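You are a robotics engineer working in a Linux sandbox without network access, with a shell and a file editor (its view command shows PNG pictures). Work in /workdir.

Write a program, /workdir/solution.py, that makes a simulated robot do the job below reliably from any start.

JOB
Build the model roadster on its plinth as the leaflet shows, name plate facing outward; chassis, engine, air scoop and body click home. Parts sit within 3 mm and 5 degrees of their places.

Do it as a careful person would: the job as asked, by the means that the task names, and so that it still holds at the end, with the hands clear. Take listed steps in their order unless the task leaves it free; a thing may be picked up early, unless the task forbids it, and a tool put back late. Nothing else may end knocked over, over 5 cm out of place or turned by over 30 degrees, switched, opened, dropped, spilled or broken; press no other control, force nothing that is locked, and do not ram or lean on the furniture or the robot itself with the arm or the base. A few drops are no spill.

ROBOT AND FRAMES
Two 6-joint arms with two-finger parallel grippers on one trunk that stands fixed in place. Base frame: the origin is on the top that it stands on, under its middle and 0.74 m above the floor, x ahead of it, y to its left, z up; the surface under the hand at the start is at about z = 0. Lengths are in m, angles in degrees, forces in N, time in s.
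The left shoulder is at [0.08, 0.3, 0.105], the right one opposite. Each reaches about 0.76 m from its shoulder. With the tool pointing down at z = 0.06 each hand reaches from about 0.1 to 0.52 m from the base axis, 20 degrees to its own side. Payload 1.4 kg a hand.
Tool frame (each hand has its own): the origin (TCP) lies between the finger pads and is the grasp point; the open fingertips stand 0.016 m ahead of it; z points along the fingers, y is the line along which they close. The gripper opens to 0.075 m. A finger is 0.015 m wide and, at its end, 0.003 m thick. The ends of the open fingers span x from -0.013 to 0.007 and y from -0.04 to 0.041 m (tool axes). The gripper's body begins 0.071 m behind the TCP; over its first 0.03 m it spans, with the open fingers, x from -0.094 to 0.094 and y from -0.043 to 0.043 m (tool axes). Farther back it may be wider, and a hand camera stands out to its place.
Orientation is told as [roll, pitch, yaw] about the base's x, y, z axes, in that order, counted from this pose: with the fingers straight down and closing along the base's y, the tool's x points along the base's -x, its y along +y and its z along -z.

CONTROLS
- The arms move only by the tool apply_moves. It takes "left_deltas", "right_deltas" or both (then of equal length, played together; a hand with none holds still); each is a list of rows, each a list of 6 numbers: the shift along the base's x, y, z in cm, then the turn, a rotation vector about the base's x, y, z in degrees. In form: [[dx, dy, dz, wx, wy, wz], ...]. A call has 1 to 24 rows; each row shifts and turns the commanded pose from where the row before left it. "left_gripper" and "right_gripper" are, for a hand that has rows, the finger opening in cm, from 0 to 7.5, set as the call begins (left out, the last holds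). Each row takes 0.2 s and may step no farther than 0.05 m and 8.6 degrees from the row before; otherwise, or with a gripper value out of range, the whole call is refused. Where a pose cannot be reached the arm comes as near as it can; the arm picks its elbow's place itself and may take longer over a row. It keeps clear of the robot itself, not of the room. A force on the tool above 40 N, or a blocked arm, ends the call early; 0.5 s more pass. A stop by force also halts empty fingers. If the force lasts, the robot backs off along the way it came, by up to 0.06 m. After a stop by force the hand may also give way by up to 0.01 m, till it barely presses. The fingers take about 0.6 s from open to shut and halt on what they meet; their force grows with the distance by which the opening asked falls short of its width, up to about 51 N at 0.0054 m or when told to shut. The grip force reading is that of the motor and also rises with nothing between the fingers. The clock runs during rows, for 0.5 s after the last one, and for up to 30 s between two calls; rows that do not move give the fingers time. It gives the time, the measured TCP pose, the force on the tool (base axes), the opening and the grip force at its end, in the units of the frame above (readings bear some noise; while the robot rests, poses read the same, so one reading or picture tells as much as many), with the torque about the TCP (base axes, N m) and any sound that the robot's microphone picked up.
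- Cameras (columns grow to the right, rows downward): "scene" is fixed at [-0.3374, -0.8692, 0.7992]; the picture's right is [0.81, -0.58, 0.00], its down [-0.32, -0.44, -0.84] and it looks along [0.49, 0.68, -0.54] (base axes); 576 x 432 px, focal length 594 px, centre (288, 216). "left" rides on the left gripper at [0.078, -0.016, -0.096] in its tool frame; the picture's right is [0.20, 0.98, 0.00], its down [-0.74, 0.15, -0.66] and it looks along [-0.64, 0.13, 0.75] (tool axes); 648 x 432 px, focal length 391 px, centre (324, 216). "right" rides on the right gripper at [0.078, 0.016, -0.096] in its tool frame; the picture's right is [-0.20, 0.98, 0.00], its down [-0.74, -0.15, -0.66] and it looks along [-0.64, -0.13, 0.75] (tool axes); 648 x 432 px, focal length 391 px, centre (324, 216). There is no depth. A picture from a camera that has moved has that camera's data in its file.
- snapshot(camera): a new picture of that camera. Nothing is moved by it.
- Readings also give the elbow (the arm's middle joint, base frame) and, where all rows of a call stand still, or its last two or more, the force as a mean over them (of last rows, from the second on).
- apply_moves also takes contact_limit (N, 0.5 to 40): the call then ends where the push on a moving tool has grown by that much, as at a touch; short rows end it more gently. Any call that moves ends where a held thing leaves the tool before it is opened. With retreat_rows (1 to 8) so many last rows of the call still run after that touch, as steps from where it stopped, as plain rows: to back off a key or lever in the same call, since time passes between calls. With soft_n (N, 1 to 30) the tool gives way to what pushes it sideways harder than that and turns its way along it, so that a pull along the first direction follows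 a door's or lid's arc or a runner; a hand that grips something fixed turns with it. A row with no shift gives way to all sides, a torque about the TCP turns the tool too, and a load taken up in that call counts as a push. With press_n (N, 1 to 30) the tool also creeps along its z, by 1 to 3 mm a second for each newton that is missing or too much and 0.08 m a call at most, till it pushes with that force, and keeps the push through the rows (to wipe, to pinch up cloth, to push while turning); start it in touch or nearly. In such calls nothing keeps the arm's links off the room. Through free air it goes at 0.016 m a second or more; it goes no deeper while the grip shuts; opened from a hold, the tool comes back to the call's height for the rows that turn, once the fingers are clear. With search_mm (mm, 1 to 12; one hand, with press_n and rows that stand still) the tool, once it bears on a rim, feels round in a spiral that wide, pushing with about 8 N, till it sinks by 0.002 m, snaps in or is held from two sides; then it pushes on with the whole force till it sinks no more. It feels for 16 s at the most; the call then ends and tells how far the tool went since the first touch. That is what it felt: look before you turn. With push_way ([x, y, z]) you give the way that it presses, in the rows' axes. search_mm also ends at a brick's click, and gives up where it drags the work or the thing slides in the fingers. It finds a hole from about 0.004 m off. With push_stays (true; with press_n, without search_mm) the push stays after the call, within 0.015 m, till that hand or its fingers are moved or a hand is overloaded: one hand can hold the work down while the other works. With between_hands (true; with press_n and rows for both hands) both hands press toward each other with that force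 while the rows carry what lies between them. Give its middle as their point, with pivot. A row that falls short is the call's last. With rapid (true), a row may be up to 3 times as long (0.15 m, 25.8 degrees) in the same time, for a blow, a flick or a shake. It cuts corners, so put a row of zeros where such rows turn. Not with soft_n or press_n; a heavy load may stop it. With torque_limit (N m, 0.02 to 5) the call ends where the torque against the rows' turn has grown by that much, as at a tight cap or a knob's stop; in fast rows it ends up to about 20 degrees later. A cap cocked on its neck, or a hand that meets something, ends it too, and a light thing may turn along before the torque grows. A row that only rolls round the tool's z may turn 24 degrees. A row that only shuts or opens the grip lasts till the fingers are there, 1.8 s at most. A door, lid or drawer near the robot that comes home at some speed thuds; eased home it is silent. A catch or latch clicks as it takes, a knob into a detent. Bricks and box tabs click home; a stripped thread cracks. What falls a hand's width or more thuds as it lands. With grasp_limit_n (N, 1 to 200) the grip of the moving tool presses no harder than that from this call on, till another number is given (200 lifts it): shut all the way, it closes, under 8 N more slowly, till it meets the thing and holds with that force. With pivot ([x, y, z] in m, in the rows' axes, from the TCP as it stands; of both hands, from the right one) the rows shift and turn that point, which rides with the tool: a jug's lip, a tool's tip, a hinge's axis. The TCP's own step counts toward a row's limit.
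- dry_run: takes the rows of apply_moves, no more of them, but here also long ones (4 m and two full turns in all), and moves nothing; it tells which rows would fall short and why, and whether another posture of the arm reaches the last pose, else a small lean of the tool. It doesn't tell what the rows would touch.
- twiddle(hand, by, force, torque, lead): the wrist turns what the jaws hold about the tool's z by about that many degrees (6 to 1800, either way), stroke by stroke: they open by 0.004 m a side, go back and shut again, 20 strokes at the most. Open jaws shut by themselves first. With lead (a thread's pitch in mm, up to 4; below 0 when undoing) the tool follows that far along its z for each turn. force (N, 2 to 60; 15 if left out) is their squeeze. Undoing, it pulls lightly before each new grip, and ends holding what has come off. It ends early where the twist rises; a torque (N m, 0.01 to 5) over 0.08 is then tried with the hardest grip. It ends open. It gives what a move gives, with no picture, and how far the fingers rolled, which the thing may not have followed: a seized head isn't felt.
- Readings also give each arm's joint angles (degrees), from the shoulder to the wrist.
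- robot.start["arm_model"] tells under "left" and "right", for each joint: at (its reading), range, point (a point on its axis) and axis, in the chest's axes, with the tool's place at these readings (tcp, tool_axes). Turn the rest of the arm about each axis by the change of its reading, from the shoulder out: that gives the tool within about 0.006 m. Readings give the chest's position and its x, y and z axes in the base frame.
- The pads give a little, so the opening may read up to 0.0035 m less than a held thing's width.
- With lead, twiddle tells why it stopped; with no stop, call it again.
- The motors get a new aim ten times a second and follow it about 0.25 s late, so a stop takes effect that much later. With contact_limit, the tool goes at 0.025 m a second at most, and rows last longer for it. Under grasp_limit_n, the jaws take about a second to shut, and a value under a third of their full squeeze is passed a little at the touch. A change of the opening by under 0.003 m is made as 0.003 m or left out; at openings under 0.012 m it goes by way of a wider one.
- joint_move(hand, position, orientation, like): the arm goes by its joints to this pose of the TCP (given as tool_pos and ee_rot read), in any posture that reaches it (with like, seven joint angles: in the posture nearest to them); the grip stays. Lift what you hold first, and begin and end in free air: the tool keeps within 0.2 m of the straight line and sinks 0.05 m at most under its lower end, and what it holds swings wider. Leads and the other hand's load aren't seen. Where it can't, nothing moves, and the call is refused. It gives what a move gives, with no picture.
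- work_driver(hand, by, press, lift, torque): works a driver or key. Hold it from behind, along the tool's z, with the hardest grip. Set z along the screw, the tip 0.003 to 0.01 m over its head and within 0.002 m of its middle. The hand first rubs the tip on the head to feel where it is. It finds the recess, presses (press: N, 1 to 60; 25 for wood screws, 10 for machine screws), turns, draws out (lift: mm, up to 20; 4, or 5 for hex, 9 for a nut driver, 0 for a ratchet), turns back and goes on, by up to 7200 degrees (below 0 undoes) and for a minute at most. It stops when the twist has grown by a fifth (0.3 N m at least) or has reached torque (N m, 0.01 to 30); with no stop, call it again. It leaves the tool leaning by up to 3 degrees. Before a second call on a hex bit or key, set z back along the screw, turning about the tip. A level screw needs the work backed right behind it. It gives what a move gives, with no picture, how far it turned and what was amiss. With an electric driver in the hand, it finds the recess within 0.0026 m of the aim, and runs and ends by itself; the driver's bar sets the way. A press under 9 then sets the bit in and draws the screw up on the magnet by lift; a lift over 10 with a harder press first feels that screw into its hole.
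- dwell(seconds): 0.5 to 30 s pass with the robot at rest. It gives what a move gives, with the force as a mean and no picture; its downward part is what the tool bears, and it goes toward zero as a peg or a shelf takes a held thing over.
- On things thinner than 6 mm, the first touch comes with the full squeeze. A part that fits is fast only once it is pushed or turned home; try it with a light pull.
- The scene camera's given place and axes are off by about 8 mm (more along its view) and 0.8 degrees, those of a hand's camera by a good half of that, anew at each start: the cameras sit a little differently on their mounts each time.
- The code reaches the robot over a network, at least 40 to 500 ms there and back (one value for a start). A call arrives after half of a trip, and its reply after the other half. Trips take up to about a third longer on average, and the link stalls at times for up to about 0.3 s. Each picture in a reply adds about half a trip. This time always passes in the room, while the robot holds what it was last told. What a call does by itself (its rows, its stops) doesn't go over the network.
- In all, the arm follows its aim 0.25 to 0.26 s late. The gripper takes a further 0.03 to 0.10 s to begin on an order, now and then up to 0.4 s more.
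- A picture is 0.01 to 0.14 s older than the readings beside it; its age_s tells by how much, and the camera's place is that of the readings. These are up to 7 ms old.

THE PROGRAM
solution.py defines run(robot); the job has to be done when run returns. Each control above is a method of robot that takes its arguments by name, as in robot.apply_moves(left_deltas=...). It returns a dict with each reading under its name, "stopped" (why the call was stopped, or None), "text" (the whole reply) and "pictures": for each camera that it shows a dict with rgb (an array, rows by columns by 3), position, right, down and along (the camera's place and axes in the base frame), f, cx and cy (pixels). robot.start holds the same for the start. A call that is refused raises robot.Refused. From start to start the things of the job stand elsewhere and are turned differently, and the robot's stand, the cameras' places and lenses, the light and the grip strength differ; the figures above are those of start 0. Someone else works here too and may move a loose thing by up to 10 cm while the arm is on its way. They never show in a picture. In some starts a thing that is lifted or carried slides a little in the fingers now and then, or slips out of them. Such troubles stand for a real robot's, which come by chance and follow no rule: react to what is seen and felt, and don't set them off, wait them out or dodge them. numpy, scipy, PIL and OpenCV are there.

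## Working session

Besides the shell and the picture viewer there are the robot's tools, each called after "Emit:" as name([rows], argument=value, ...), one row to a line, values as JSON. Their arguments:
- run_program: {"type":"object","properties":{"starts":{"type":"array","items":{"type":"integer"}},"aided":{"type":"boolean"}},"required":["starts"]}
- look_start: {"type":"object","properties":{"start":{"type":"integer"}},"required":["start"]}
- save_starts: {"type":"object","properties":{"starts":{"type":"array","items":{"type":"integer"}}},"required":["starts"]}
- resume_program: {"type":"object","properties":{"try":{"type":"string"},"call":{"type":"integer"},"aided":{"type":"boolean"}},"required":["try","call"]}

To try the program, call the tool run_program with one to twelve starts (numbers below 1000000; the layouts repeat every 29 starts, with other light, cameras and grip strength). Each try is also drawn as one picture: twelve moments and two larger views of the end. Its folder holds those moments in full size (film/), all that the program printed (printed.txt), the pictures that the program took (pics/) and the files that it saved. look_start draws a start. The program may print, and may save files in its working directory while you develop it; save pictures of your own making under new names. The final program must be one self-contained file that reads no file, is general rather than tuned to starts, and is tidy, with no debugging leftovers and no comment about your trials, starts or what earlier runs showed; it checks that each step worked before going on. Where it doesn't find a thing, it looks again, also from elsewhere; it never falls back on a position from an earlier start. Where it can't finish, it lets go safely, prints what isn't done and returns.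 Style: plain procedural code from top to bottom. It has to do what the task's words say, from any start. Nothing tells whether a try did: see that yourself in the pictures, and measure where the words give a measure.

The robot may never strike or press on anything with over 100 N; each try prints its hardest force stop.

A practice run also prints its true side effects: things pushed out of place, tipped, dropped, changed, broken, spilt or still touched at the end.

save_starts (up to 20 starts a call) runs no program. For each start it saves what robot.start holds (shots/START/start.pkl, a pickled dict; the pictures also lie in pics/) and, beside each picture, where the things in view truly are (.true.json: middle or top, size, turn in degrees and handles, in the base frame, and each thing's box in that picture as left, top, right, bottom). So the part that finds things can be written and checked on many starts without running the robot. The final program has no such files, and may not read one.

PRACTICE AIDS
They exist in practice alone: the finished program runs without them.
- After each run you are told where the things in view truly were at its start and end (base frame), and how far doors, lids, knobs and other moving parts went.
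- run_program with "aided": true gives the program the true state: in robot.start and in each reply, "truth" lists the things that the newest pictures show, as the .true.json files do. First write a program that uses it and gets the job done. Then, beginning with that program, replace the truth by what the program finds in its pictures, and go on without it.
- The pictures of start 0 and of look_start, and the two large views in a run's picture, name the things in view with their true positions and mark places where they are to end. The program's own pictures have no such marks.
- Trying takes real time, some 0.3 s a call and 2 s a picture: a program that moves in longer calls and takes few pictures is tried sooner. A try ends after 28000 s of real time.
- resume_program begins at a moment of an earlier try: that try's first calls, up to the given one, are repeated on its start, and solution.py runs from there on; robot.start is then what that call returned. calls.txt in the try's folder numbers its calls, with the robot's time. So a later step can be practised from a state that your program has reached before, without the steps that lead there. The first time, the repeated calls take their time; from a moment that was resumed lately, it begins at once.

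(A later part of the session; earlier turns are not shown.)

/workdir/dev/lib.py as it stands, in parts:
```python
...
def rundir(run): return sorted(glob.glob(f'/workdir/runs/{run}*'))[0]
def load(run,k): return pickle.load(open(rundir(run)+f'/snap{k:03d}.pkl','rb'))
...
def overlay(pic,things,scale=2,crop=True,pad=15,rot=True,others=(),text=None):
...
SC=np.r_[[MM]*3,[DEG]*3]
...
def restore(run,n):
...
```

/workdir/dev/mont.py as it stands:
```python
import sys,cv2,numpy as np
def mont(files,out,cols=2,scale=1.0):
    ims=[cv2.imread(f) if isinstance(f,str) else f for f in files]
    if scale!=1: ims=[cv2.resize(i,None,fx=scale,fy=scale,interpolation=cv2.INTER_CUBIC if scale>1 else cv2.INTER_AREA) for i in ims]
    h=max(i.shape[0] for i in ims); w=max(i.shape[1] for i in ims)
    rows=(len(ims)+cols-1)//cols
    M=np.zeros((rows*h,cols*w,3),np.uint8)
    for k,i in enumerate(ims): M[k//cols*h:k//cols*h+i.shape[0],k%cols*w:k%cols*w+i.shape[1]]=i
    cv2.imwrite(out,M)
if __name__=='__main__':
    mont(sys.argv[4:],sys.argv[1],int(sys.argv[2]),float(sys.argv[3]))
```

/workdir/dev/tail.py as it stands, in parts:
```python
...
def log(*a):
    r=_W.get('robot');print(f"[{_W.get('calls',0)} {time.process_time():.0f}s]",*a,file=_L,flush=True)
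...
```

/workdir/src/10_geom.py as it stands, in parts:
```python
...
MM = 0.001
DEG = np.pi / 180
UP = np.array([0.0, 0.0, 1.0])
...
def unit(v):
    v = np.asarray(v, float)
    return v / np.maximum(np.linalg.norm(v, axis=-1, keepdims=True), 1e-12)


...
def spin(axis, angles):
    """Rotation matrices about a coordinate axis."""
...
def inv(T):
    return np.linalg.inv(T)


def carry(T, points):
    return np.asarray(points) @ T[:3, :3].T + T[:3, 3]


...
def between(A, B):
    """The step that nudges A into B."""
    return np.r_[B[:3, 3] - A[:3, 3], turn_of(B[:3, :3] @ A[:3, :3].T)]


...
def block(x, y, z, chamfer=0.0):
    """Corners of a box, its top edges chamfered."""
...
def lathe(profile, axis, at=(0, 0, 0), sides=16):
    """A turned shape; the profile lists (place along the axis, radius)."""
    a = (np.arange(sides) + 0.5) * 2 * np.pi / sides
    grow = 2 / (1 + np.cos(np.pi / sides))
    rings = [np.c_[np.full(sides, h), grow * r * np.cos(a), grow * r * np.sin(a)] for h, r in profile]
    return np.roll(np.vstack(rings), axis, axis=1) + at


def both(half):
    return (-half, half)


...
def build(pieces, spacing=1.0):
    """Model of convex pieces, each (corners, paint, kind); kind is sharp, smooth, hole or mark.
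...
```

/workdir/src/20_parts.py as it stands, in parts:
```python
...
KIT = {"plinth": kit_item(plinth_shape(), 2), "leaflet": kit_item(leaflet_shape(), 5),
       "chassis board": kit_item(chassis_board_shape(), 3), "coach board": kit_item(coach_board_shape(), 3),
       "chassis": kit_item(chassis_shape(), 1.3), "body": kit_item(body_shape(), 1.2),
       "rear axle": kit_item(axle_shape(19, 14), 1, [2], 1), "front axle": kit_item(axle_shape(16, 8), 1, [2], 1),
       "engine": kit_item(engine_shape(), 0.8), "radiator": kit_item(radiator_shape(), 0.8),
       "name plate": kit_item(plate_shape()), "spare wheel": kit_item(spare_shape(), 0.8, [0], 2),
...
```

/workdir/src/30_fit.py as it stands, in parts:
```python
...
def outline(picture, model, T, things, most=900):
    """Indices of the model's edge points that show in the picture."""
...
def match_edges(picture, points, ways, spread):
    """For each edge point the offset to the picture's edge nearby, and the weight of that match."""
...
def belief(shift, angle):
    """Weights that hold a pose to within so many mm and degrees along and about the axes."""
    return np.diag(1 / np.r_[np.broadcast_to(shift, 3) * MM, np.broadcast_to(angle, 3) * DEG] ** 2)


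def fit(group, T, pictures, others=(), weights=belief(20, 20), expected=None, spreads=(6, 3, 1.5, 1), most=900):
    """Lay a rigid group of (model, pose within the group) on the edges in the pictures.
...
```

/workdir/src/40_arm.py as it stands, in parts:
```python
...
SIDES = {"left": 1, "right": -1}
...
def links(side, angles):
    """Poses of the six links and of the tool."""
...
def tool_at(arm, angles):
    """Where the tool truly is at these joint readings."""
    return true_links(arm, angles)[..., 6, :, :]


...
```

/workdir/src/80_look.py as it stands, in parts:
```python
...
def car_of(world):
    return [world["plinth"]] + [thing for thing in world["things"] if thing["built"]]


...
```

View /tmp/a.jpg

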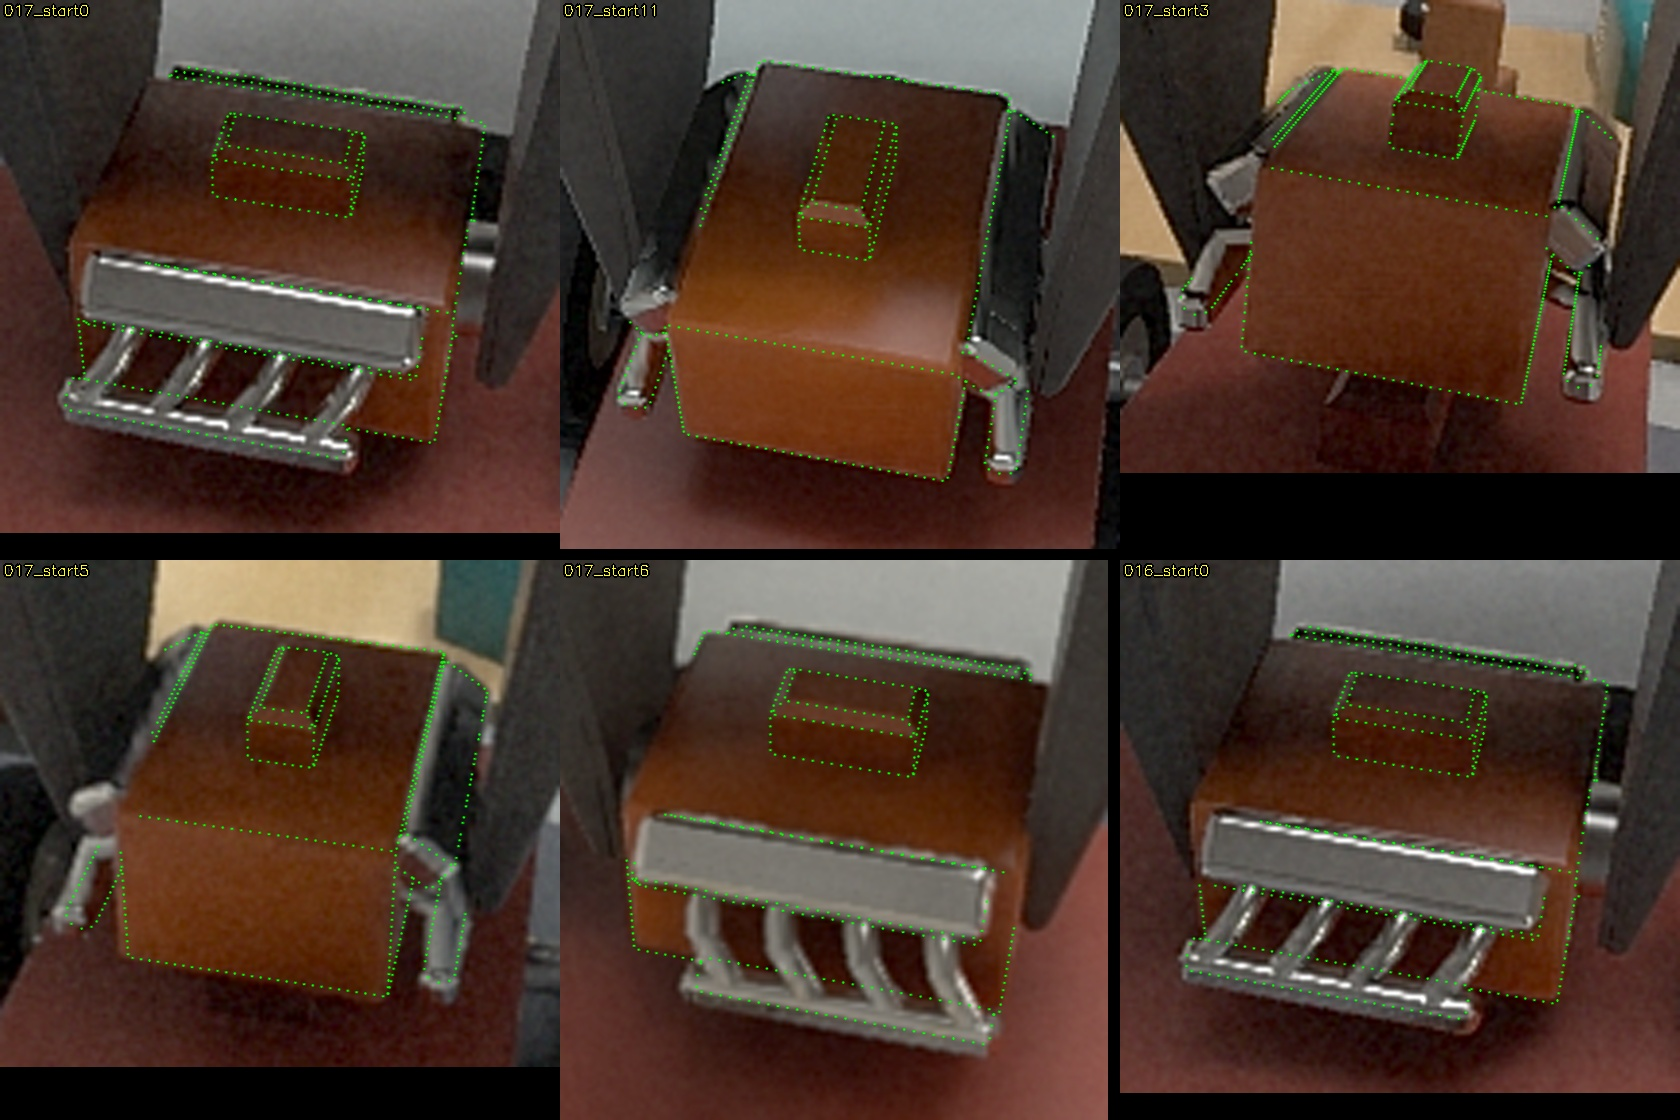

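```bash
cd /workdir/dev && cat > dims.py <<'E'
from lib import *
import re
def sets(kind,runs):
    S=[]
    for d in sorted(sum([glob.glob(f'/workdir/runs/{r}*') for r in runs],[])):
        run=os.path.basename(d);seen=0
        for f in sorted(glob.glob(d+'/o/*.pkl')):
            n=int(f[-7:-4]);k=pickle.load(open(f,'rb'))
            if k.get('kind')!=kind: continue
            if k['tag']=='inspect': _,w,p=restore(run,n);S.append([k['T'],p,True]);seen=0
            elif k['tag']=='load' and seen<2: _,w,p=restore(run,n);S.append([k['T'],p,False]);seen+=1
    for s in S:
        for p in s[1]: del p['rgb']
    return S
def score(model,S,keep=False):
    tot=[]
    for s in S:
        T,pics,multi=s
        T=fit([(model,np.eye(4))],T,pics,(),belief(3,3),None,(1.5,1) if keep else (1,),500)[0]
        if keep: s[0]=T
        for p in pics:
            V=fit([(model,np.eye(4))],T,[p],(),np.linalg.inv(np.diag(np.r_[[.4*MM]*3,[.05*DEG]*3])**2),None,(1,),500)[0] if multi else T
            i=outline(p,model,V,[(model,V)],3000)
            if len(i)>5: tot.append(np.average(match_edges(p,carry(V,model['edge'][i]),model['way'][i]@V[:3,:3].T,.7)[1],weights=model['length'][i]))
    return np.mean(tot)
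def tune(shape,P,S,steps=(.6,.3,.15),spacing=.8,scale={}):
    for st in steps:
        best=score(build(shape(**P),spacing),S,True);best=score(build(shape(**P),spacing),S)
        for k in P:
            for sg in(1,-1):
                moved=False
                while True:
                    Q=dict(P,**{k:round(P[k]+sg*st*scale.get(k,1),2)});v=score(build(shape(**Q),spacing),S)
                    if v>best+2e-4: P,best,moved=Q,v,True
                    else: break
                if moved: break
        print(st,round(best,4),P,flush=True)
    return P
if __name__=='__main__':
    def shape(bx,by,bz,px,py,pz,ux,ur,uz,cx,cw,ct,ca,cy,cz,x0,x1,r,ty,tz):
        pieces = [(block(both(bx), both(by), (0, bz)), "orange", "sharp"),(block(both(px), both(py), (bz, pz), 0.9), "orange", "sharp"),(lathe([(bx, ur), (ux, ur)], 0, (0, 0, uz), 12), "chrome", "sharp")]
        for s in (-1, 1):
            cover = block(both(cx), both(cw), both(ct)) @ spin(0, -ca * s * DEG).T + (0, cy * s, cz)
            pieces += [(cover, "chrome", "sharp"), (lathe([(x0, r), (x1, r)], 0, (0, ty * s, tz), 8), "any", "smooth")]
        return pieces
    P=dict(ty=17.2,tz=3.2,r=1.4,x0=-16,x1=9,bx=15.85,by=12,bz=16.8,px=6,py=3,pz=22,ux=19.1,ur=5.1,uz=8.65,cx=13.7,cw=2.7,ct=1.75,ca=34,cy=13.6,cz=14.25)
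    S=sets('engine',['017','016_start0']);print(len(S),score(KIT['engine'],S,True))
    P=tune(shape,P,S,scale=dict(ca=8));M=build(shape(**P),.8);score(M,S,True)
    mont([overlay(s[1][0],[(M,s[0])],scale=440,pad=14) for s in S if not s[2]][1::2][:8],'/tmp/a.jpg',4)
E
time python dims.py
```

```text
28 0.5814819680994966
0.6 0.5873 {'ty': 16.0, 'tz': 3.2, 'r': 1.4, 'x0': -16, 'x1': 9, 'bx': 15.85, 'by': 12, 'bz': 16.8, 'px': 6, 'py': 3, 'pz': 22, 'ux': 19.1, 'ur': 5.1, 'uz': 8.65, 'cx': 13.7, 'cw': 2.7, 'ct': 1.15, 'ca': 34, 'cy': 13.6, 'cz': 14.25}
0.3 0.5921 {'ty': 16.0, 'tz': 3.2, 'r': 1.4, 'x0': -15.7, 'x1': 9, 'bx': 15.85, 'by': 12, 'bz': 16.8, 'px': 6, 'py': 3, 'pz': 22, 'ux': 19.1, 'ur': 5.1, 'uz': 8.95, 'cx': 13.7, 'cw': 2.7, 'ct': 1.15, 'ca': 34, 'cy': 13.6, 'cz': 14.25}
0.15 0.5944 {'ty': 16.0, 'tz': 3.2, 'r': 1.4, 'x0': -15.85, 'x1': 9, 'bx': 15.85, 'by': 12, 'bz': 16.65, 'px': 6, 'py': 3, 'pz': 22, 'ux': 19.1, 'ur': 5.1, 'uz': 8.95, 'cx': 13.7, 'cw': 2.7, 'ct': 1.15, 'ca': 34, 'cy': 13.6, 'cz': 14.25}Traceback (most recent call last):
  File "/workdir/dev/dims.py", line 49, in <module>
    mont([overlay(s[1][0],[(M,s[0])],scale=440,pad=14) for s in S if not s[2]][1::2][:8],'/tmp/a.jpg',4)
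          ~~~~~~~^^^^^^^^^^^^^^^^^^^^^^^^^^^^^^^^^^^^^
  File "/workdir/dev/lib.py", line 25, in overlay
    im=(255*(pic['rgb'][:,:,::-1]/255.)**.7).astype(np.uint8)
             ~~~^^^^^^^
KeyError: 'rgb'

real	0m53.303s
user	0m53.262s
sys	0m0.316s
```

View /tmp/a.jpg

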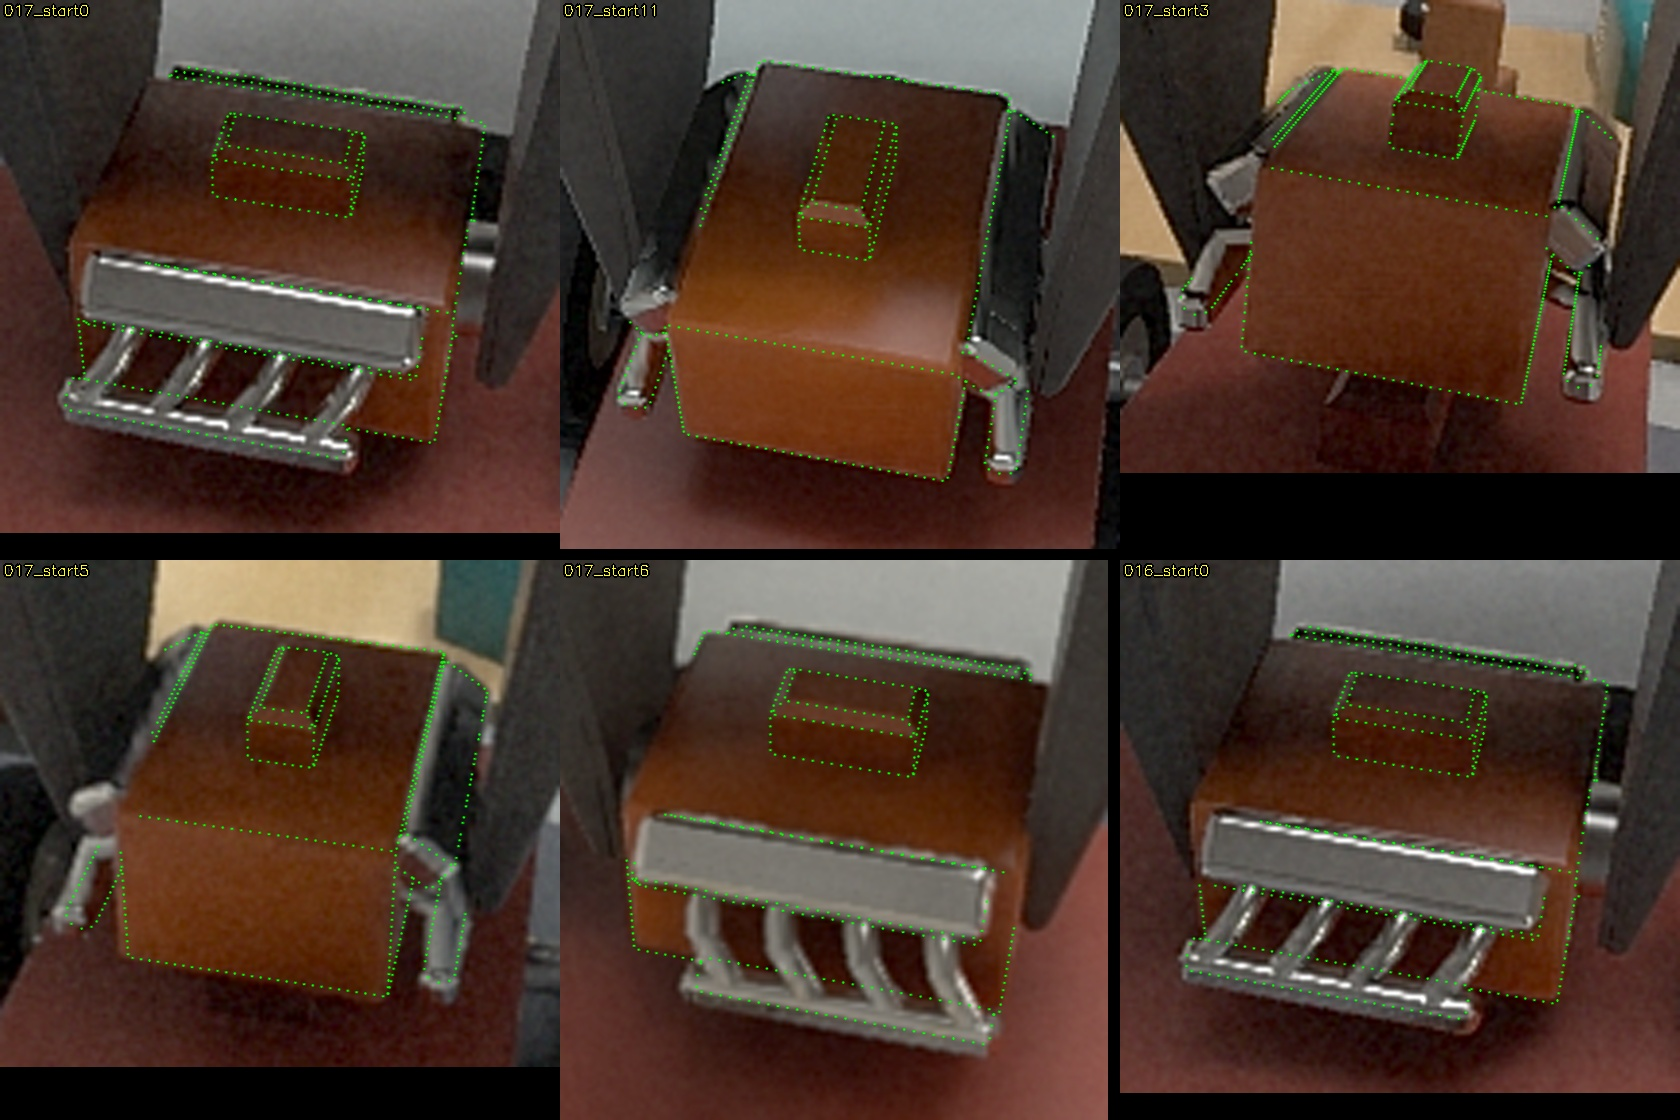

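```bash
cd /workdir/dev && cat > h2.py <<'E'
from lib import *
import re
np.set_printoptions(precision=1)
rows=[]
for d in sorted(sum([glob.glob(f'/workdir/runs/{r}*') for r in sys.argv[1:]],[])):
    last=None;n=None;run=os.path.basename(d);first=None
    for l in open(d+'/log.txt'):
        m=re.search(r'load #(\d+)',l)
        if m: last=None;nl=int(m.group(1))
        m=re.search(r'refit plinth #(\d+)',l)
        if m and last is None: n=int(m.group(1))
        m=re.search(r'down 1 0 \[(.*?)\]',l)
        if m: last=np.array(m.group(1).split(),float)
        m=re.search(r'DONE (.*)',l)
        if m and 'axle' not in m.group(1):
            kind=m.group(1);k,w,pics=restore(run,n);p=pics[0];kl=pickle.load(open(d+f'/o/{nl:03d}.pkl','rb'));M=KIT[kind];TL=kl['T']
            eye=p['pose'][:3,3];ray=unit(TL[:3,3]-eye);fw=unit(ray*(1,1,0));rt=np.cross(fw,UP)
            F=fit([(M,np.eye(4))],TL,[p],(),belief(10,1.5),None,(1.5,1,1,1),900)[0]
            car=car_of(w);T0=car[0]['pose'];g=[(t['model'],inv(T0)@t['pose']) for t in car]
            C=fit(g,k['T'],[p],[(M,TL)],belief(10,1),None,(1.5,1,1,1),900)[0]
            loc=carry(inv(k['T']),TL[:3,3]-.01*UP);dc=(carry(C,loc)-carry(k['T'],loc))/MM;dl=(F[:3,3]-TL[:3,3])/MM
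            tool=tool_at(p['arm'],p['angles'])
            rows.append((kind,run,last[:3]@fw,last[2],last[:3]@rt,dl@fw,dl[2],dc@fw,dc[2],k['T'][2,3]/MM,carry(k['T'],loc)[2]/MM-loc[2]/MM));last=None
rows.sort()
for r in rows:
    if r[0] in('engine','radiator','spare wheel'): print(r[0][:6],r[1][4:],np.array(r[2:]))
A=np.array([r[2:] for r in rows]);print('fwd z right | load fwd z | car fwd z | plinth z, z at part');print(A.mean(0),A.std(0));np.set_printoptions(precision=2);print(np.corrcoef(A.T)[:3])
for k in sorted(set(r[0] for r in rows)): print(k,np.array([r[2:] for r in rows if r[0]==k]).mean(0))
E
python h2.py 017
```

```text
engine start0 [ 0.1 -0.6  1.2 -0.5  0.5 -0.1 -0.  -0.3  0.1]
engine start11 [ 4.1 -1.7  0.4 -0.2  0.2  0.  -0.   1.2  0.9]
engine start3 [ 2.3 -0.9 -1.7  0.3 -0.1  0.   0.   0.6  0.6]
engine start5 [ 3.2 -2.   0.6  0.3 -0.2 -0.1  0.1 -0.8 -0.9]
engine start6 [ 0.5 -0.6 -1.8  0.3 -0.1  0.6 -0.1  1.   0.9]
engine start9 [-0.6  0.  -0.9 -0.1  0.1  0.4  0.4  0.   0. ]
radiat start0 [ 1.6 -0.6  1.3 -0.   0.  -0.   0.  -0.2 -0.1]
radiat start11 [ 0.8 -0.6 -0.5 -0.1  0.1 -0.1  0.   0.3  0.5]
radiat start3 [-0.7 -0.8  1.4 -0.   0.  -0.   0.   1.3  1.2]
radiat start5 [ 2.3 -2.2 -1.3 -0.8  0.7  0.1  0.   0.   0.3]
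radiat start6 [ 1.1 -1.5  0.1 -0.1  0.1  0.  -0.   1.2  1.2]
radiat start9 [ 2.3 -1.1 -0.1 -0.5  0.5 -0.1  0.1 -0.1  0. ]
spare  start0 [ 1.4 -0.4  0.4 -0.9  0.8 -0.  -0.   0.7  0.7]
spare  start11 [ 2.8  0.6  1.1 -0.7  0.4  0.1 -0.   0.8  1.2]
spare  start5 [ 1.9  0.6  1.8 -1.2  0.8  0.1 -0.1  0.3  0.5]
spare  start6 [ 2.6 -1.5  0.6 -0.2  0.4  0.1 -0.   2.3  1.6]
fwd z right | load fwd z | car fwd z | plinth z, z at part
[ 0.7 -0.1 -0.  -0.3  0.3 -0.   0.   0.5  0.5] [1.3 1.  0.9 0.8 0.7 0.1 0.1 0.7 0.6]
[[ 1.   -0.5   0.17  0.11 -0.13  0.03 -0.13 -0.03 -0.05]
 [-0.5   1.   -0.01 -0.18  0.08 -0.21  0.   -0.09 -0.07]
 [ 0.17 -0.01  1.   -0.28  0.21 -0.01 -0.12 -0.03 -0.05]]
air scoop [ 0.69  0.08 -0.14  0.08 -0.04 -0.13  0.1   0.14  0.16]
body [ 0.75 -0.64 -0.06 -0.02  0.02  0.02 -0.02  0.87  0.9 ]
chassis [ 0.48 -0.35  0.25 -0.01  0.    0.05  0.08  0.41  0.39]
engine [ 1.61 -0.97 -0.36  0.    0.06  0.15  0.05  0.28  0.27]
radiator [ 1.23 -1.13  0.14 -0.26  0.24 -0.02  0.02  0.44  0.52]
seat [-0.5   0.44 -0.54 -0.36  0.4  -0.06  0.03  0.66  0.64]
spare wheel [ 2.17 -0.18  0.98 -0.74  0.58  0.05 -0.04  1.05  0.97]
windscreen [ 0.34  1.98  0.66 -1.43  1.05 -0.06  0.    0.61  0.61]
```

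```bash
cd /workdir && for s in 11 3 0; do awk '/PLAN engine/,/DONE engine/' runs/017_start$s/log.txt | grep -E "hover|down|snap" | sed 's/  */ /g; s/^\[[0-9]* [0-9]*s\]//; s/\[ /[/' | awk '{printf "%s |", substr($0,1,30)} END {print "\n"}'; done; awk '/PLAN engine/,/DONE engine/' runs/017_start5/log.txt | grep -E "hover|down|snap|load|refit" | sed 's/  */ /g; s/^\[[0-9]* [0-9]*s\]//; s/\[ /[/' | cut -c1-60
```

```text
 hover [0.5 -0.1 8.8 -0.1 0.2  | down 0 0 [-0.6 -0.7 5.4 0.1 - | down 3 0 [-1. -0.6 5.3 0.1 -0 | down 3 4 [-3.4 -0.2 0.9 0.7 0 | down 7 0 [-4.5 -0.5 -1. 0.5 1 | down 12 0 [-5.5 -0.5 -1.6 -0. | down 17 0 [-5.9 0.9 -2.2 0.3  | !! ['heard: snap'] None | down 22 0 [-6.9 1. -4.5 0.4 0 | down 1 0 [-4. -0.9 -1.7 0.1 - |

 hover [0.4 0. 7. -0. -0. -0.  | down 0 0 [0.3 -1.2 6.3 -0.6 - | down 3 0 [1. -0.4 5.4 -0. -0. | down 3 4 [0.8 -0.9 5.6 0.1 0. | down 2 7 [1.1 -2.6 1. -0. 0.2 | down 7 0 [1.8 -1.1 -1.3 0.6 0 | down 12 0 [1.7 -0.3 -2. 0.2 - | !! ['heard: snap'] None | down 17 0 [1.2 0.3 -4.2 1.2 - | down 1 0 [1.8 -2.2 -0.9 -0.4  |

 hover [0.4 0.4 9.7 -0.1 -0.1  | down 0 0 [0.2 1.4 5.8 -0.3 -0 | down 3 0 [0.5 1.6 6. -0.3 -0. | down 3 4 [0.8 1.3 5.9 -0.1 -0 | down 2 7 [2.6 0.7 6.3 -0.3 -0 | down 7 4 [3.8 1.3 5.7 0. 0. - | down 1 0 [3.5 1.1 6.1 -0.1 0. | hover [-0.4 1. 7.2 0.2 0. -0. | down 0 0 [0.6 -0.7 0.8 -0.5 - | down 3 0 [-0.6 -1.2 0.4 -0.3  | down 7 0 [-0.2 -0.9 -0.1 -0.  | down 12 0 [-0.3 -0.7 -0.5 0.3 | !! ['heard: snap'] None | down 17 0 [-0.7 -1.1 -1.9 0.3 | down 1 0 [-0.2 -1.2 -0.6 -0.1 |

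 refit engine #27 0.61 [0.8 -1. -0.3 -0.4 -0.2 0.4]
 load #28 0.59 [-1.3 0.4 2.9 0.1 1.3 -0.2]
 load #29 0.6 [-0. 0.1 0.3 0.1 -0.4 -0.1]
 refit plinth #30 0.63 [-0.5 -1.8 0.1 -0.3 -0.3 -0.3]
 load #31 0.58 [-0.2 -0.1 0.3 0.4 -0.3 -0.4]
 refit plinth #32 0.64 [-0.4 -0.2 -0.1 -0.1 -0.1 -0. ]
 hover [-0. 0.1 9.3 -0.2 -0. 0.1]
 down 0 0 [-1.3 0.7 5.2 0.1 -0.3 0. ] 34.8
 down 3 0 [-0.7 1.3 4.8 0.1 -0.2 -0. ] 34.8
 down 3 4 [-1.2 1.7 4.9 0.5 -0.3 -0.5] 34.8
 down 2 7 [-0.6 0.9 5.1 0.1 0. -0.3] 34.8
 down 7 4 [-1.4 1.3 4.6 0.5 0. -0.6] 34.8
 down 1 0 [-1.4 0.9 5.1 0.2 -0.2 -0.2] 34.8
 load #33 0.6 [-0.2 -0. 0.2 0.3 0.1 -0.1]
 refit plinth #34 0.65 [1.1 0.7 -0.3 -0.1 -0.1 0.2]
 hover [-0. 1.5 7. 0.2 -0.1 0.2]
 down 0 0 [-1.2 1. 5.1 0.3 -0. -0. ] 34.8
 down 3 0 [-1.4 1.6 5.2 0.1 -0.1 0.1] 34.8
 down 3 4 [-1.8 1.9 5.2 0.2 0.1 -0.3] 34.8
 down 2 7 [-3. 1.1 5.4 -0.1 0.3 -0.5] 34.8
 down 7 4 [-3.4 1.8 4.8 0.3 0.2 -0.4] 34.8
 down 1 0 [-2.6 1.9 5.3 -0.1 0. 0.2] 34.8
 load #35 0.6 [-0.1 0.1 0.2 0.3 -0. -0.2]
 refit plinth #36 0.64 [-0.1 -0.1 0.2 -0. -0.1 -0. ]
 hover [0.2 0.7 9.5 -0.3 0.1 0. ]
 down 0 0 [-0. 1.6 4.7 0.1 -0. 0. ] 34.8
 down 3 0 [-0.4 1.7 4.7 0.1 -0. -0.1] 34.8
 down 3 4 [-0.7 2.5 4.8 0.2 0.1 -0.3] 34.8
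 down 2 7 [0. 1.6 5. 0. 0.1 -0.2] 34.8
 down 7 4 [-0.4 1.6 4.5 0.3 0.2 -0.4] 34.8
 down 7 0 [-0.2 1.7 4.3 0. 0.1 -0.3] 34.8
 down 12 0 [-0.9 1.9 3.8 0.2 0.1 0. ] 34.8
 down 17 0 [-1.7 1.9 3.3 0.3 0.2 -0. ] 34.8
 down 1 0 [0.3 1.8 4.8 0. -0.3 0.2] 34.8
 load #37 0.6 [-0.2 0.1 0.2 0.2 -0.1 -0.1]
 refit plinth #38 0.64 [-0.4 -0.2 -0.1 -0.1 -0.1 -0.2]
 hover [-0.7 -0.9 8.4 0.2 -0.1 -0.3]
 down 0 0 [0.3 -0.2 4.6 0.2 -0.1 0.3] 34.8
 down 3 0 [0.3 0. 4.8 -0. 0. 0.3] 34.8
 down 3 4 [-0.5 0.7 4.8 0.5 0.4 -0.2] 34.8
 down 2 7 [-0.6 -0.7 4.9 0.1 0.2 -0.5] 34.8
 down 7 4 [-0.2 -0.2 4.1 0.4 -0.2 -0.4] 34.8
 down 7 0 [-0.2 -0.2 4.1 0.4 -0.2 -0.4] 34.8
 down 12 0 [-0.8 -0.4 3.5 0.3 -0.1 -0.4] 34.8
 down 17 0 [-2.8 -0.4 2.8 0.5 -0.1 -0.6] 34.8
 down 22 0 [-3.6 0.8 1.1 0.7 -0.4 -0.5] 34.8
 down 27 0 [-4.8 3. -3.1 1.2 -0.2 -0.5] 34.8
 down 33 0 [-5.1 3.3 -3.7 1. -0.5 -0.5] 34.8
 down 1 0 [-0.4 -0.8 4.5 -0.8 -1.5 0.1] 34.8
 load #39 0.59 [-0.3 0. 0.2 0.2 0.4 -0.1]
 refit plinth #40 0.65 [0.1 0. 0.1 0.1 0.1 0.1]
 hover [-0.9 1. 9.5 -0.1 -0. 0.2]
 down 0 0 [-0.9 0.2 4.4 -0.2 -0.1 0. ] 34.8
 down 3 0 [-1.2 0.4 4.4 -0.1 -0.1 0. ] 34.8
 down 3 4 [-1.7 1.7 4.5 0.3 -0.1 -0.4] 34.8
 down 2 7 [-1.7 0.5 4.6 -0.3 0.2 -0.4] 34.8
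 down 7 4 [-2.1 0.7 4.2 0.7 0.2 -0.5] 34.8
 down 7 0 [-2.2 1. 4.1 0.4 0. -0.4] 34.8
 down 12 0 [-3. 0.8 3.6 0.3 -0. -0.2] 34.8
 down 17 0 [-3.2 1.3 2.9 0.3 -0. -0.2] 34.8
 down 22 0 [-3.6 2.8 2.3 0.4 0.2 -0.2] 34.8
 down 27 0 [-6. 4.1 -1.9 1. 0.6 -0.2] 34.8
 down 33 0 [-7.1 4.7 -3.8 0.6 0.1 -0.4] 34.8
 down 1 0 [-2.1 0.7 4.1 -0.9 -1.3 -0.1] 34.8
 load #41 0.6 [0.1 0. 0. 0. -0.1 0. ]
 refit plinth #42 0.65 [0.7 0.4 -0.2 0.1 0.1 0. ]
 hover [1.1 0. 8.6 0.1 0.4 0.3]
 down 0 0 [0.7 -1.3 4.9 -0.4 -0.5 -0.2] 34.8
 down 3 0 [0.6 -0.9 4.7 -0.3 -0.4 0. ] 34.8
 down 3 4 [1.3 0.1 4.8 -0. -0.2 -0.3] 34.8
 down 2 7 [1.1 -1.7 1.6 -0.2 0.5 -0.3] 34.8
 down 7 0 [-0.1 -2.3 -1.2 -0.1 0.4 -0.2] 34.8
 down 12 0 [-0.9 -2.4 -2.2 0.1 0.1 -0.1] 34.8
 !! ['heard: snap'] None
 down 17 0 [-1.1 -2.5 -3.6 0.1 0.1 -0.1] 34.8
 down 1 0 [0.2 -3.3 -2. -0.3 -0.2 0. ] 34.8
```

```bash
cd /workdir/dev && cat > h3.py <<'E'
import re,glob,sys,numpy as np
R={}
for d in sorted(sum([glob.glob(f'/workdir/runs/{r}*') for r in sys.argv[1:]],[])):
    H=[];I=None
    for l in open(d+'/log.txt'):
        if 'PLAN' in l: H=[];I=None
        m=re.search(r'down (\d+) (\d+) \[(.*?)\]',l)
        if m:
            z=float(m.group(3).split()[2]);f,s=int(m.group(1)),int(m.group(2))
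            if f==3 and s==0: H.append(z)
            if f in(2,3): I=z
            if f==1: F=z
        m=re.search(r'DONE (.*)',l)
        if m: R.setdefault(m.group(1),[]).append((H[0],I,F))
for k,v in R.items():
    print(k.ljust(12),'hung/in',[(h,i) for h,i,f in v if h-i>2.5],'direct',[h for h,i,f in v if h-i<=2.5],'final',np.round(np.mean([f for h,i,f in v]),1))
E
python h3.py 017 016
```

```text
rear axle [ 0.   0.1 -0.  -0.1 -0.2  0. ] hung/in [] direct [0.0] final 0.3
front axle [ 0.2 -0.2 -0.3 -0.2 -0.4 -0.2] hung/in [] direct [-0.5] final -0.6
chassis [-0.1 -0.2 -0.   0.  -0.3 -0.4] hung/in [] direct [2.2] final -0.1
engine [-0.6 -0.1  0.9 -1.  -1.3 -0.1] hung/in [] direct [1.8] final 0.4
radiator [ 0.4  0.4 -0.4 -0.5 -0.1 -0.4] hung/in [] direct [-2.0] final -1.7
air scoop [-1.2  0.2  1.5  0.  -0.4 -0.4] hung/in [(4.3, 0.7)] direct [] final -0.7
seat [ 0.2 -0.1  1.1  0.6  0.8  0.2] hung/in [] direct [-0.8] final -0.4
seat [-0.8  0.4  1.  -0.2 -1.6  1.7] hung/in [] direct [2.3] final 1.9
rear axle [-0.1 -0.1 -0.1  0.  -0.1 -0.2] hung/in [] direct [1.5] final 1.5
front axle [ 0.1 -0.1 -0.4  0.  -0.3  0.2] hung/in [] direct [-1.6] final -1.5
rear axle    hung/in [] direct [-0.4, -0.3, -1.2, -0.9, -1.3, -1.1] final -0.4
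front axle   hung/in [] direct [-0.9, -0.6, -1.6, -1.8, -0.0, -0.7] final -1.0
chassis      hung/in [] direct [1.3, 0.4, 0.5, 1.5, 2.2, 2.1] final -0.4
engine       hung/in [(6.0, 0.4), (5.3, 0.9), (5.4, 1.0), (4.8, 1.6), (5.9, 0.4)] direct [0.9] final -1.0
radiator     hung/in [(6.3, -0.3), (5.6, -1.0), (6.1, -1.2)] direct [0.9, -1.0, -1.1] final -1.1
air scoop    hung/in [(5.3, 1.9), (4.5, 1.5), (4.4, 1.2)] direct [1.3, 1.8, 2.8] final 0.1
seat         hung/in [(6.3, 3.0), (4.1, -0.3), (5.8, 1.0), (4.7, 0.3), (4.3, 1.5), (7.6, 0.0)] direct [0.3, 4.6, 0.7, 0.7, -1.1, 0.0] final 0.4
body         hung/in [] direct [0.5, 4.0, 0.8, 0.5, 0.5] final -0.6
spare wheel  hung/in [(5.6, 0.8), (6.0, 1.4), (6.4, 0.2)] direct [-1.3] final -0.2
windscreen   hung/in [(7.7, 0.7)] direct [2.5, 2.3, 1.2] final 2.0
```

```bash
cd /workdir/dev && cat > f3.py <<'E'
from lib import *
np.set_printoptions(precision=2)
for j in range(6):
    X=[];Y=[]
    for run in ('020_start0','020_start6'):
        rec=pickle.load(open(rundir(run)+'/rec.pkl','rb'))
        for b in range(4):
            R=rec[b*45:(b+1)*45];e=np.degrees([r[5]-r[7] for r in R])[:,j];e0=np.degrees([r[4]-r[6] for r in R])[:,j];want=np.degrees([r[5]-r[6] for r in R])[:,j];n=np.array([r[3] for r in R])
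            c=e.mean();e-=c;e0-=c;want-=c
            w=np.tanh(want/.3);X.append(np.c_[w,want/n,e0,want/n*(n<2)]);Y.append(e)
    X=np.vstack(X);Y=np.concatenate(Y);k=np.linalg.lstsq(X,Y,rcond=None)[0];small=np.abs(X[:,1])<.4
    print('J',j+1,'way, speed, prev, speed(1 row)',k,'res',(Y-X@k).std().round(3),'small',(Y-X@k)[small].std().round(3),'autocorr',np.corrcoef((Y-X@k)[1:],(Y-X@k)[:-1])[0,1].round(2))
E
python f3.py
```

```text
J 1 way, speed, prev, speed(1 row) [ 0.17 -0.04  0.07  0.02] res 0.097 small 0.094 autocorr 0.0
J 2 way, speed, prev, speed(1 row) [ 0.29  0.15 -0.07 -0.07] res 0.187 small 0.154 autocorr 0.06
J 3 way, speed, prev, speed(1 row) [ 0.17  0.05  0.04 -0.04] res 0.308 small 0.259 autocorr -0.01
J 4 way, speed, prev, speed(1 row) [ 0.2   0.04  0.02 -0.03] res 0.238 small 0.202 autocorr -0.06
J 5 way, speed, prev, speed(1 row) [0.21 0.02 0.16 0.01] res 0.12 small 0.119 autocorr -0.1
J 6 way, speed, prev, speed(1 row) [ 0.2   0.05 -0.01 -0.04] res 0.135 small 0.134 autocorr -0.02
```

```bash
cd /workdir/dev && cat > f4.py <<'E'
from lib import *
np.set_printoptions(precision=2)
L=np.array([.15,.33,.2,.22,.2,.2])
C=[];Q=[];E=[];W=[];D=[]
for run in ('020_start0','020_start6'):
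    rec=pickle.load(open(rundir(run)+'/rec.pkl','rb'))
    for b in range(4):
        R=rec[b*45:(b+1)*45];side=SIDES[R[0][0]]
        e=np.degrees([r[5]-r[7] for r in R]);want=np.degrees([r[5]-r[6] for r in R]);c=e.mean(0);res=e-c-L*np.tanh((want-c)/.3)
        cart=np.array([between(links(side,r[5])[6],links(side,r[5]-np.radians(x))[6])/SC for r,x in zip(R,res)])
        C.append(cart);E.append(res);Q.append(np.degrees([r[5] for r in R]));W.append(np.array([links(side,r[5])[6][:3,3]/MM for r in R]));D.append([between(links(side,r[4])[6],links(side,r[5])[6])/SC for r in R])
        print(run,b,'cart sd',cart.std(0))
print(np.corrcoef(np.vstack(E).T))
def best(V,Rr,per):
    p=[np.mean([abs(np.mean(r/r.std()*np.exp(2j*np.pi*v/P)))**2 for v,r in zip(V,Rr)]) for P in per];k=np.argmax(p);return round(per[k],3),round(p[k]*45,1)
for a in range(3): print('xyz'[a],best([w[:,a] for w in W],[c[:,a] for c in C],1/np.arange(.15,4,.005)))
for j in range(6): print('J',j+1,best([q[:,j] for q in Q],[e[:,j] for e in E],1/np.arange(.5,12,.01)))
Cc=np.vstack(C);Dd=np.vstack(D);print(np.corrcoef(np.c_[Cc,Dd].T)[:6,6:])
E
python f4.py
```

```text
020_start0 0 cart sd [0.64 0.6  0.93 0.19 0.17 0.13]
020_start0 1 cart sd [0.64 0.69 0.69 0.11 0.15 0.14]
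020_start0 2 cart sd [0.6  0.52 1.01 0.15 0.16 0.13]
020_start0 3 cart sd [0.45 0.6  0.82 0.1  0.14 0.13]
020_start6 0 cart sd [0.61 0.49 1.2  0.16 0.19 0.13]
020_start6 1 cart sd [0.4  0.57 0.91 0.13 0.14 0.14]
020_start6 2 cart sd [0.45 0.5  0.99 0.17 0.15 0.14]
020_start6 3 cart sd [0.51 0.51 0.56 0.12 0.16 0.13]
[[ 1.    0.03 -0.06  0.06 -0.55 -0.37]
 [ 0.03  1.   -0.76  0.68 -0.08 -0.09]
 [-0.06 -0.76  1.   -0.89  0.06  0.04]
 [ 0.06  0.68 -0.89  1.   -0.05 -0.05]
 [-0.55 -0.08  0.06 -0.05  1.    0.39]
 [-0.37 -0.09  0.04 -0.05  0.39  1.  ]]
x (np.float64(0.727), np.float64(2.2))
y (np.float64(3.448), np.float64(2.1))
z (np.float64(0.428), np.float64(2.3))
J 1 (np.float64(0.227), np.float64(2.1))
J 2 (np.float64(0.111), np.float64(2.2))
J 3 (np.float64(0.333), np.float64(2.4))
J 4 (np.float64(0.474), np.float64(2.3))
J 5 (np.float64(1.724), np.float64(1.6))
J 6 (np.float64(0.086), np.float64(1.8))
[[-0.14  0.01 -0.06  0.01 -0.04 -0.03]
 [ 0.09  0.02  0.05 -0.01 -0.04 -0.06]
 [ 0.21 -0.1  -0.05 -0.03  0.06 -0.05]
 [ 0.04  0.17  0.03 -0.12  0.01 -0.04]
 [-0.13  0.03  0.02 -0.04 -0.11  0.04]
 [ 0.03  0.07 -0.01  0.02 -0.03 -0.27]]
```

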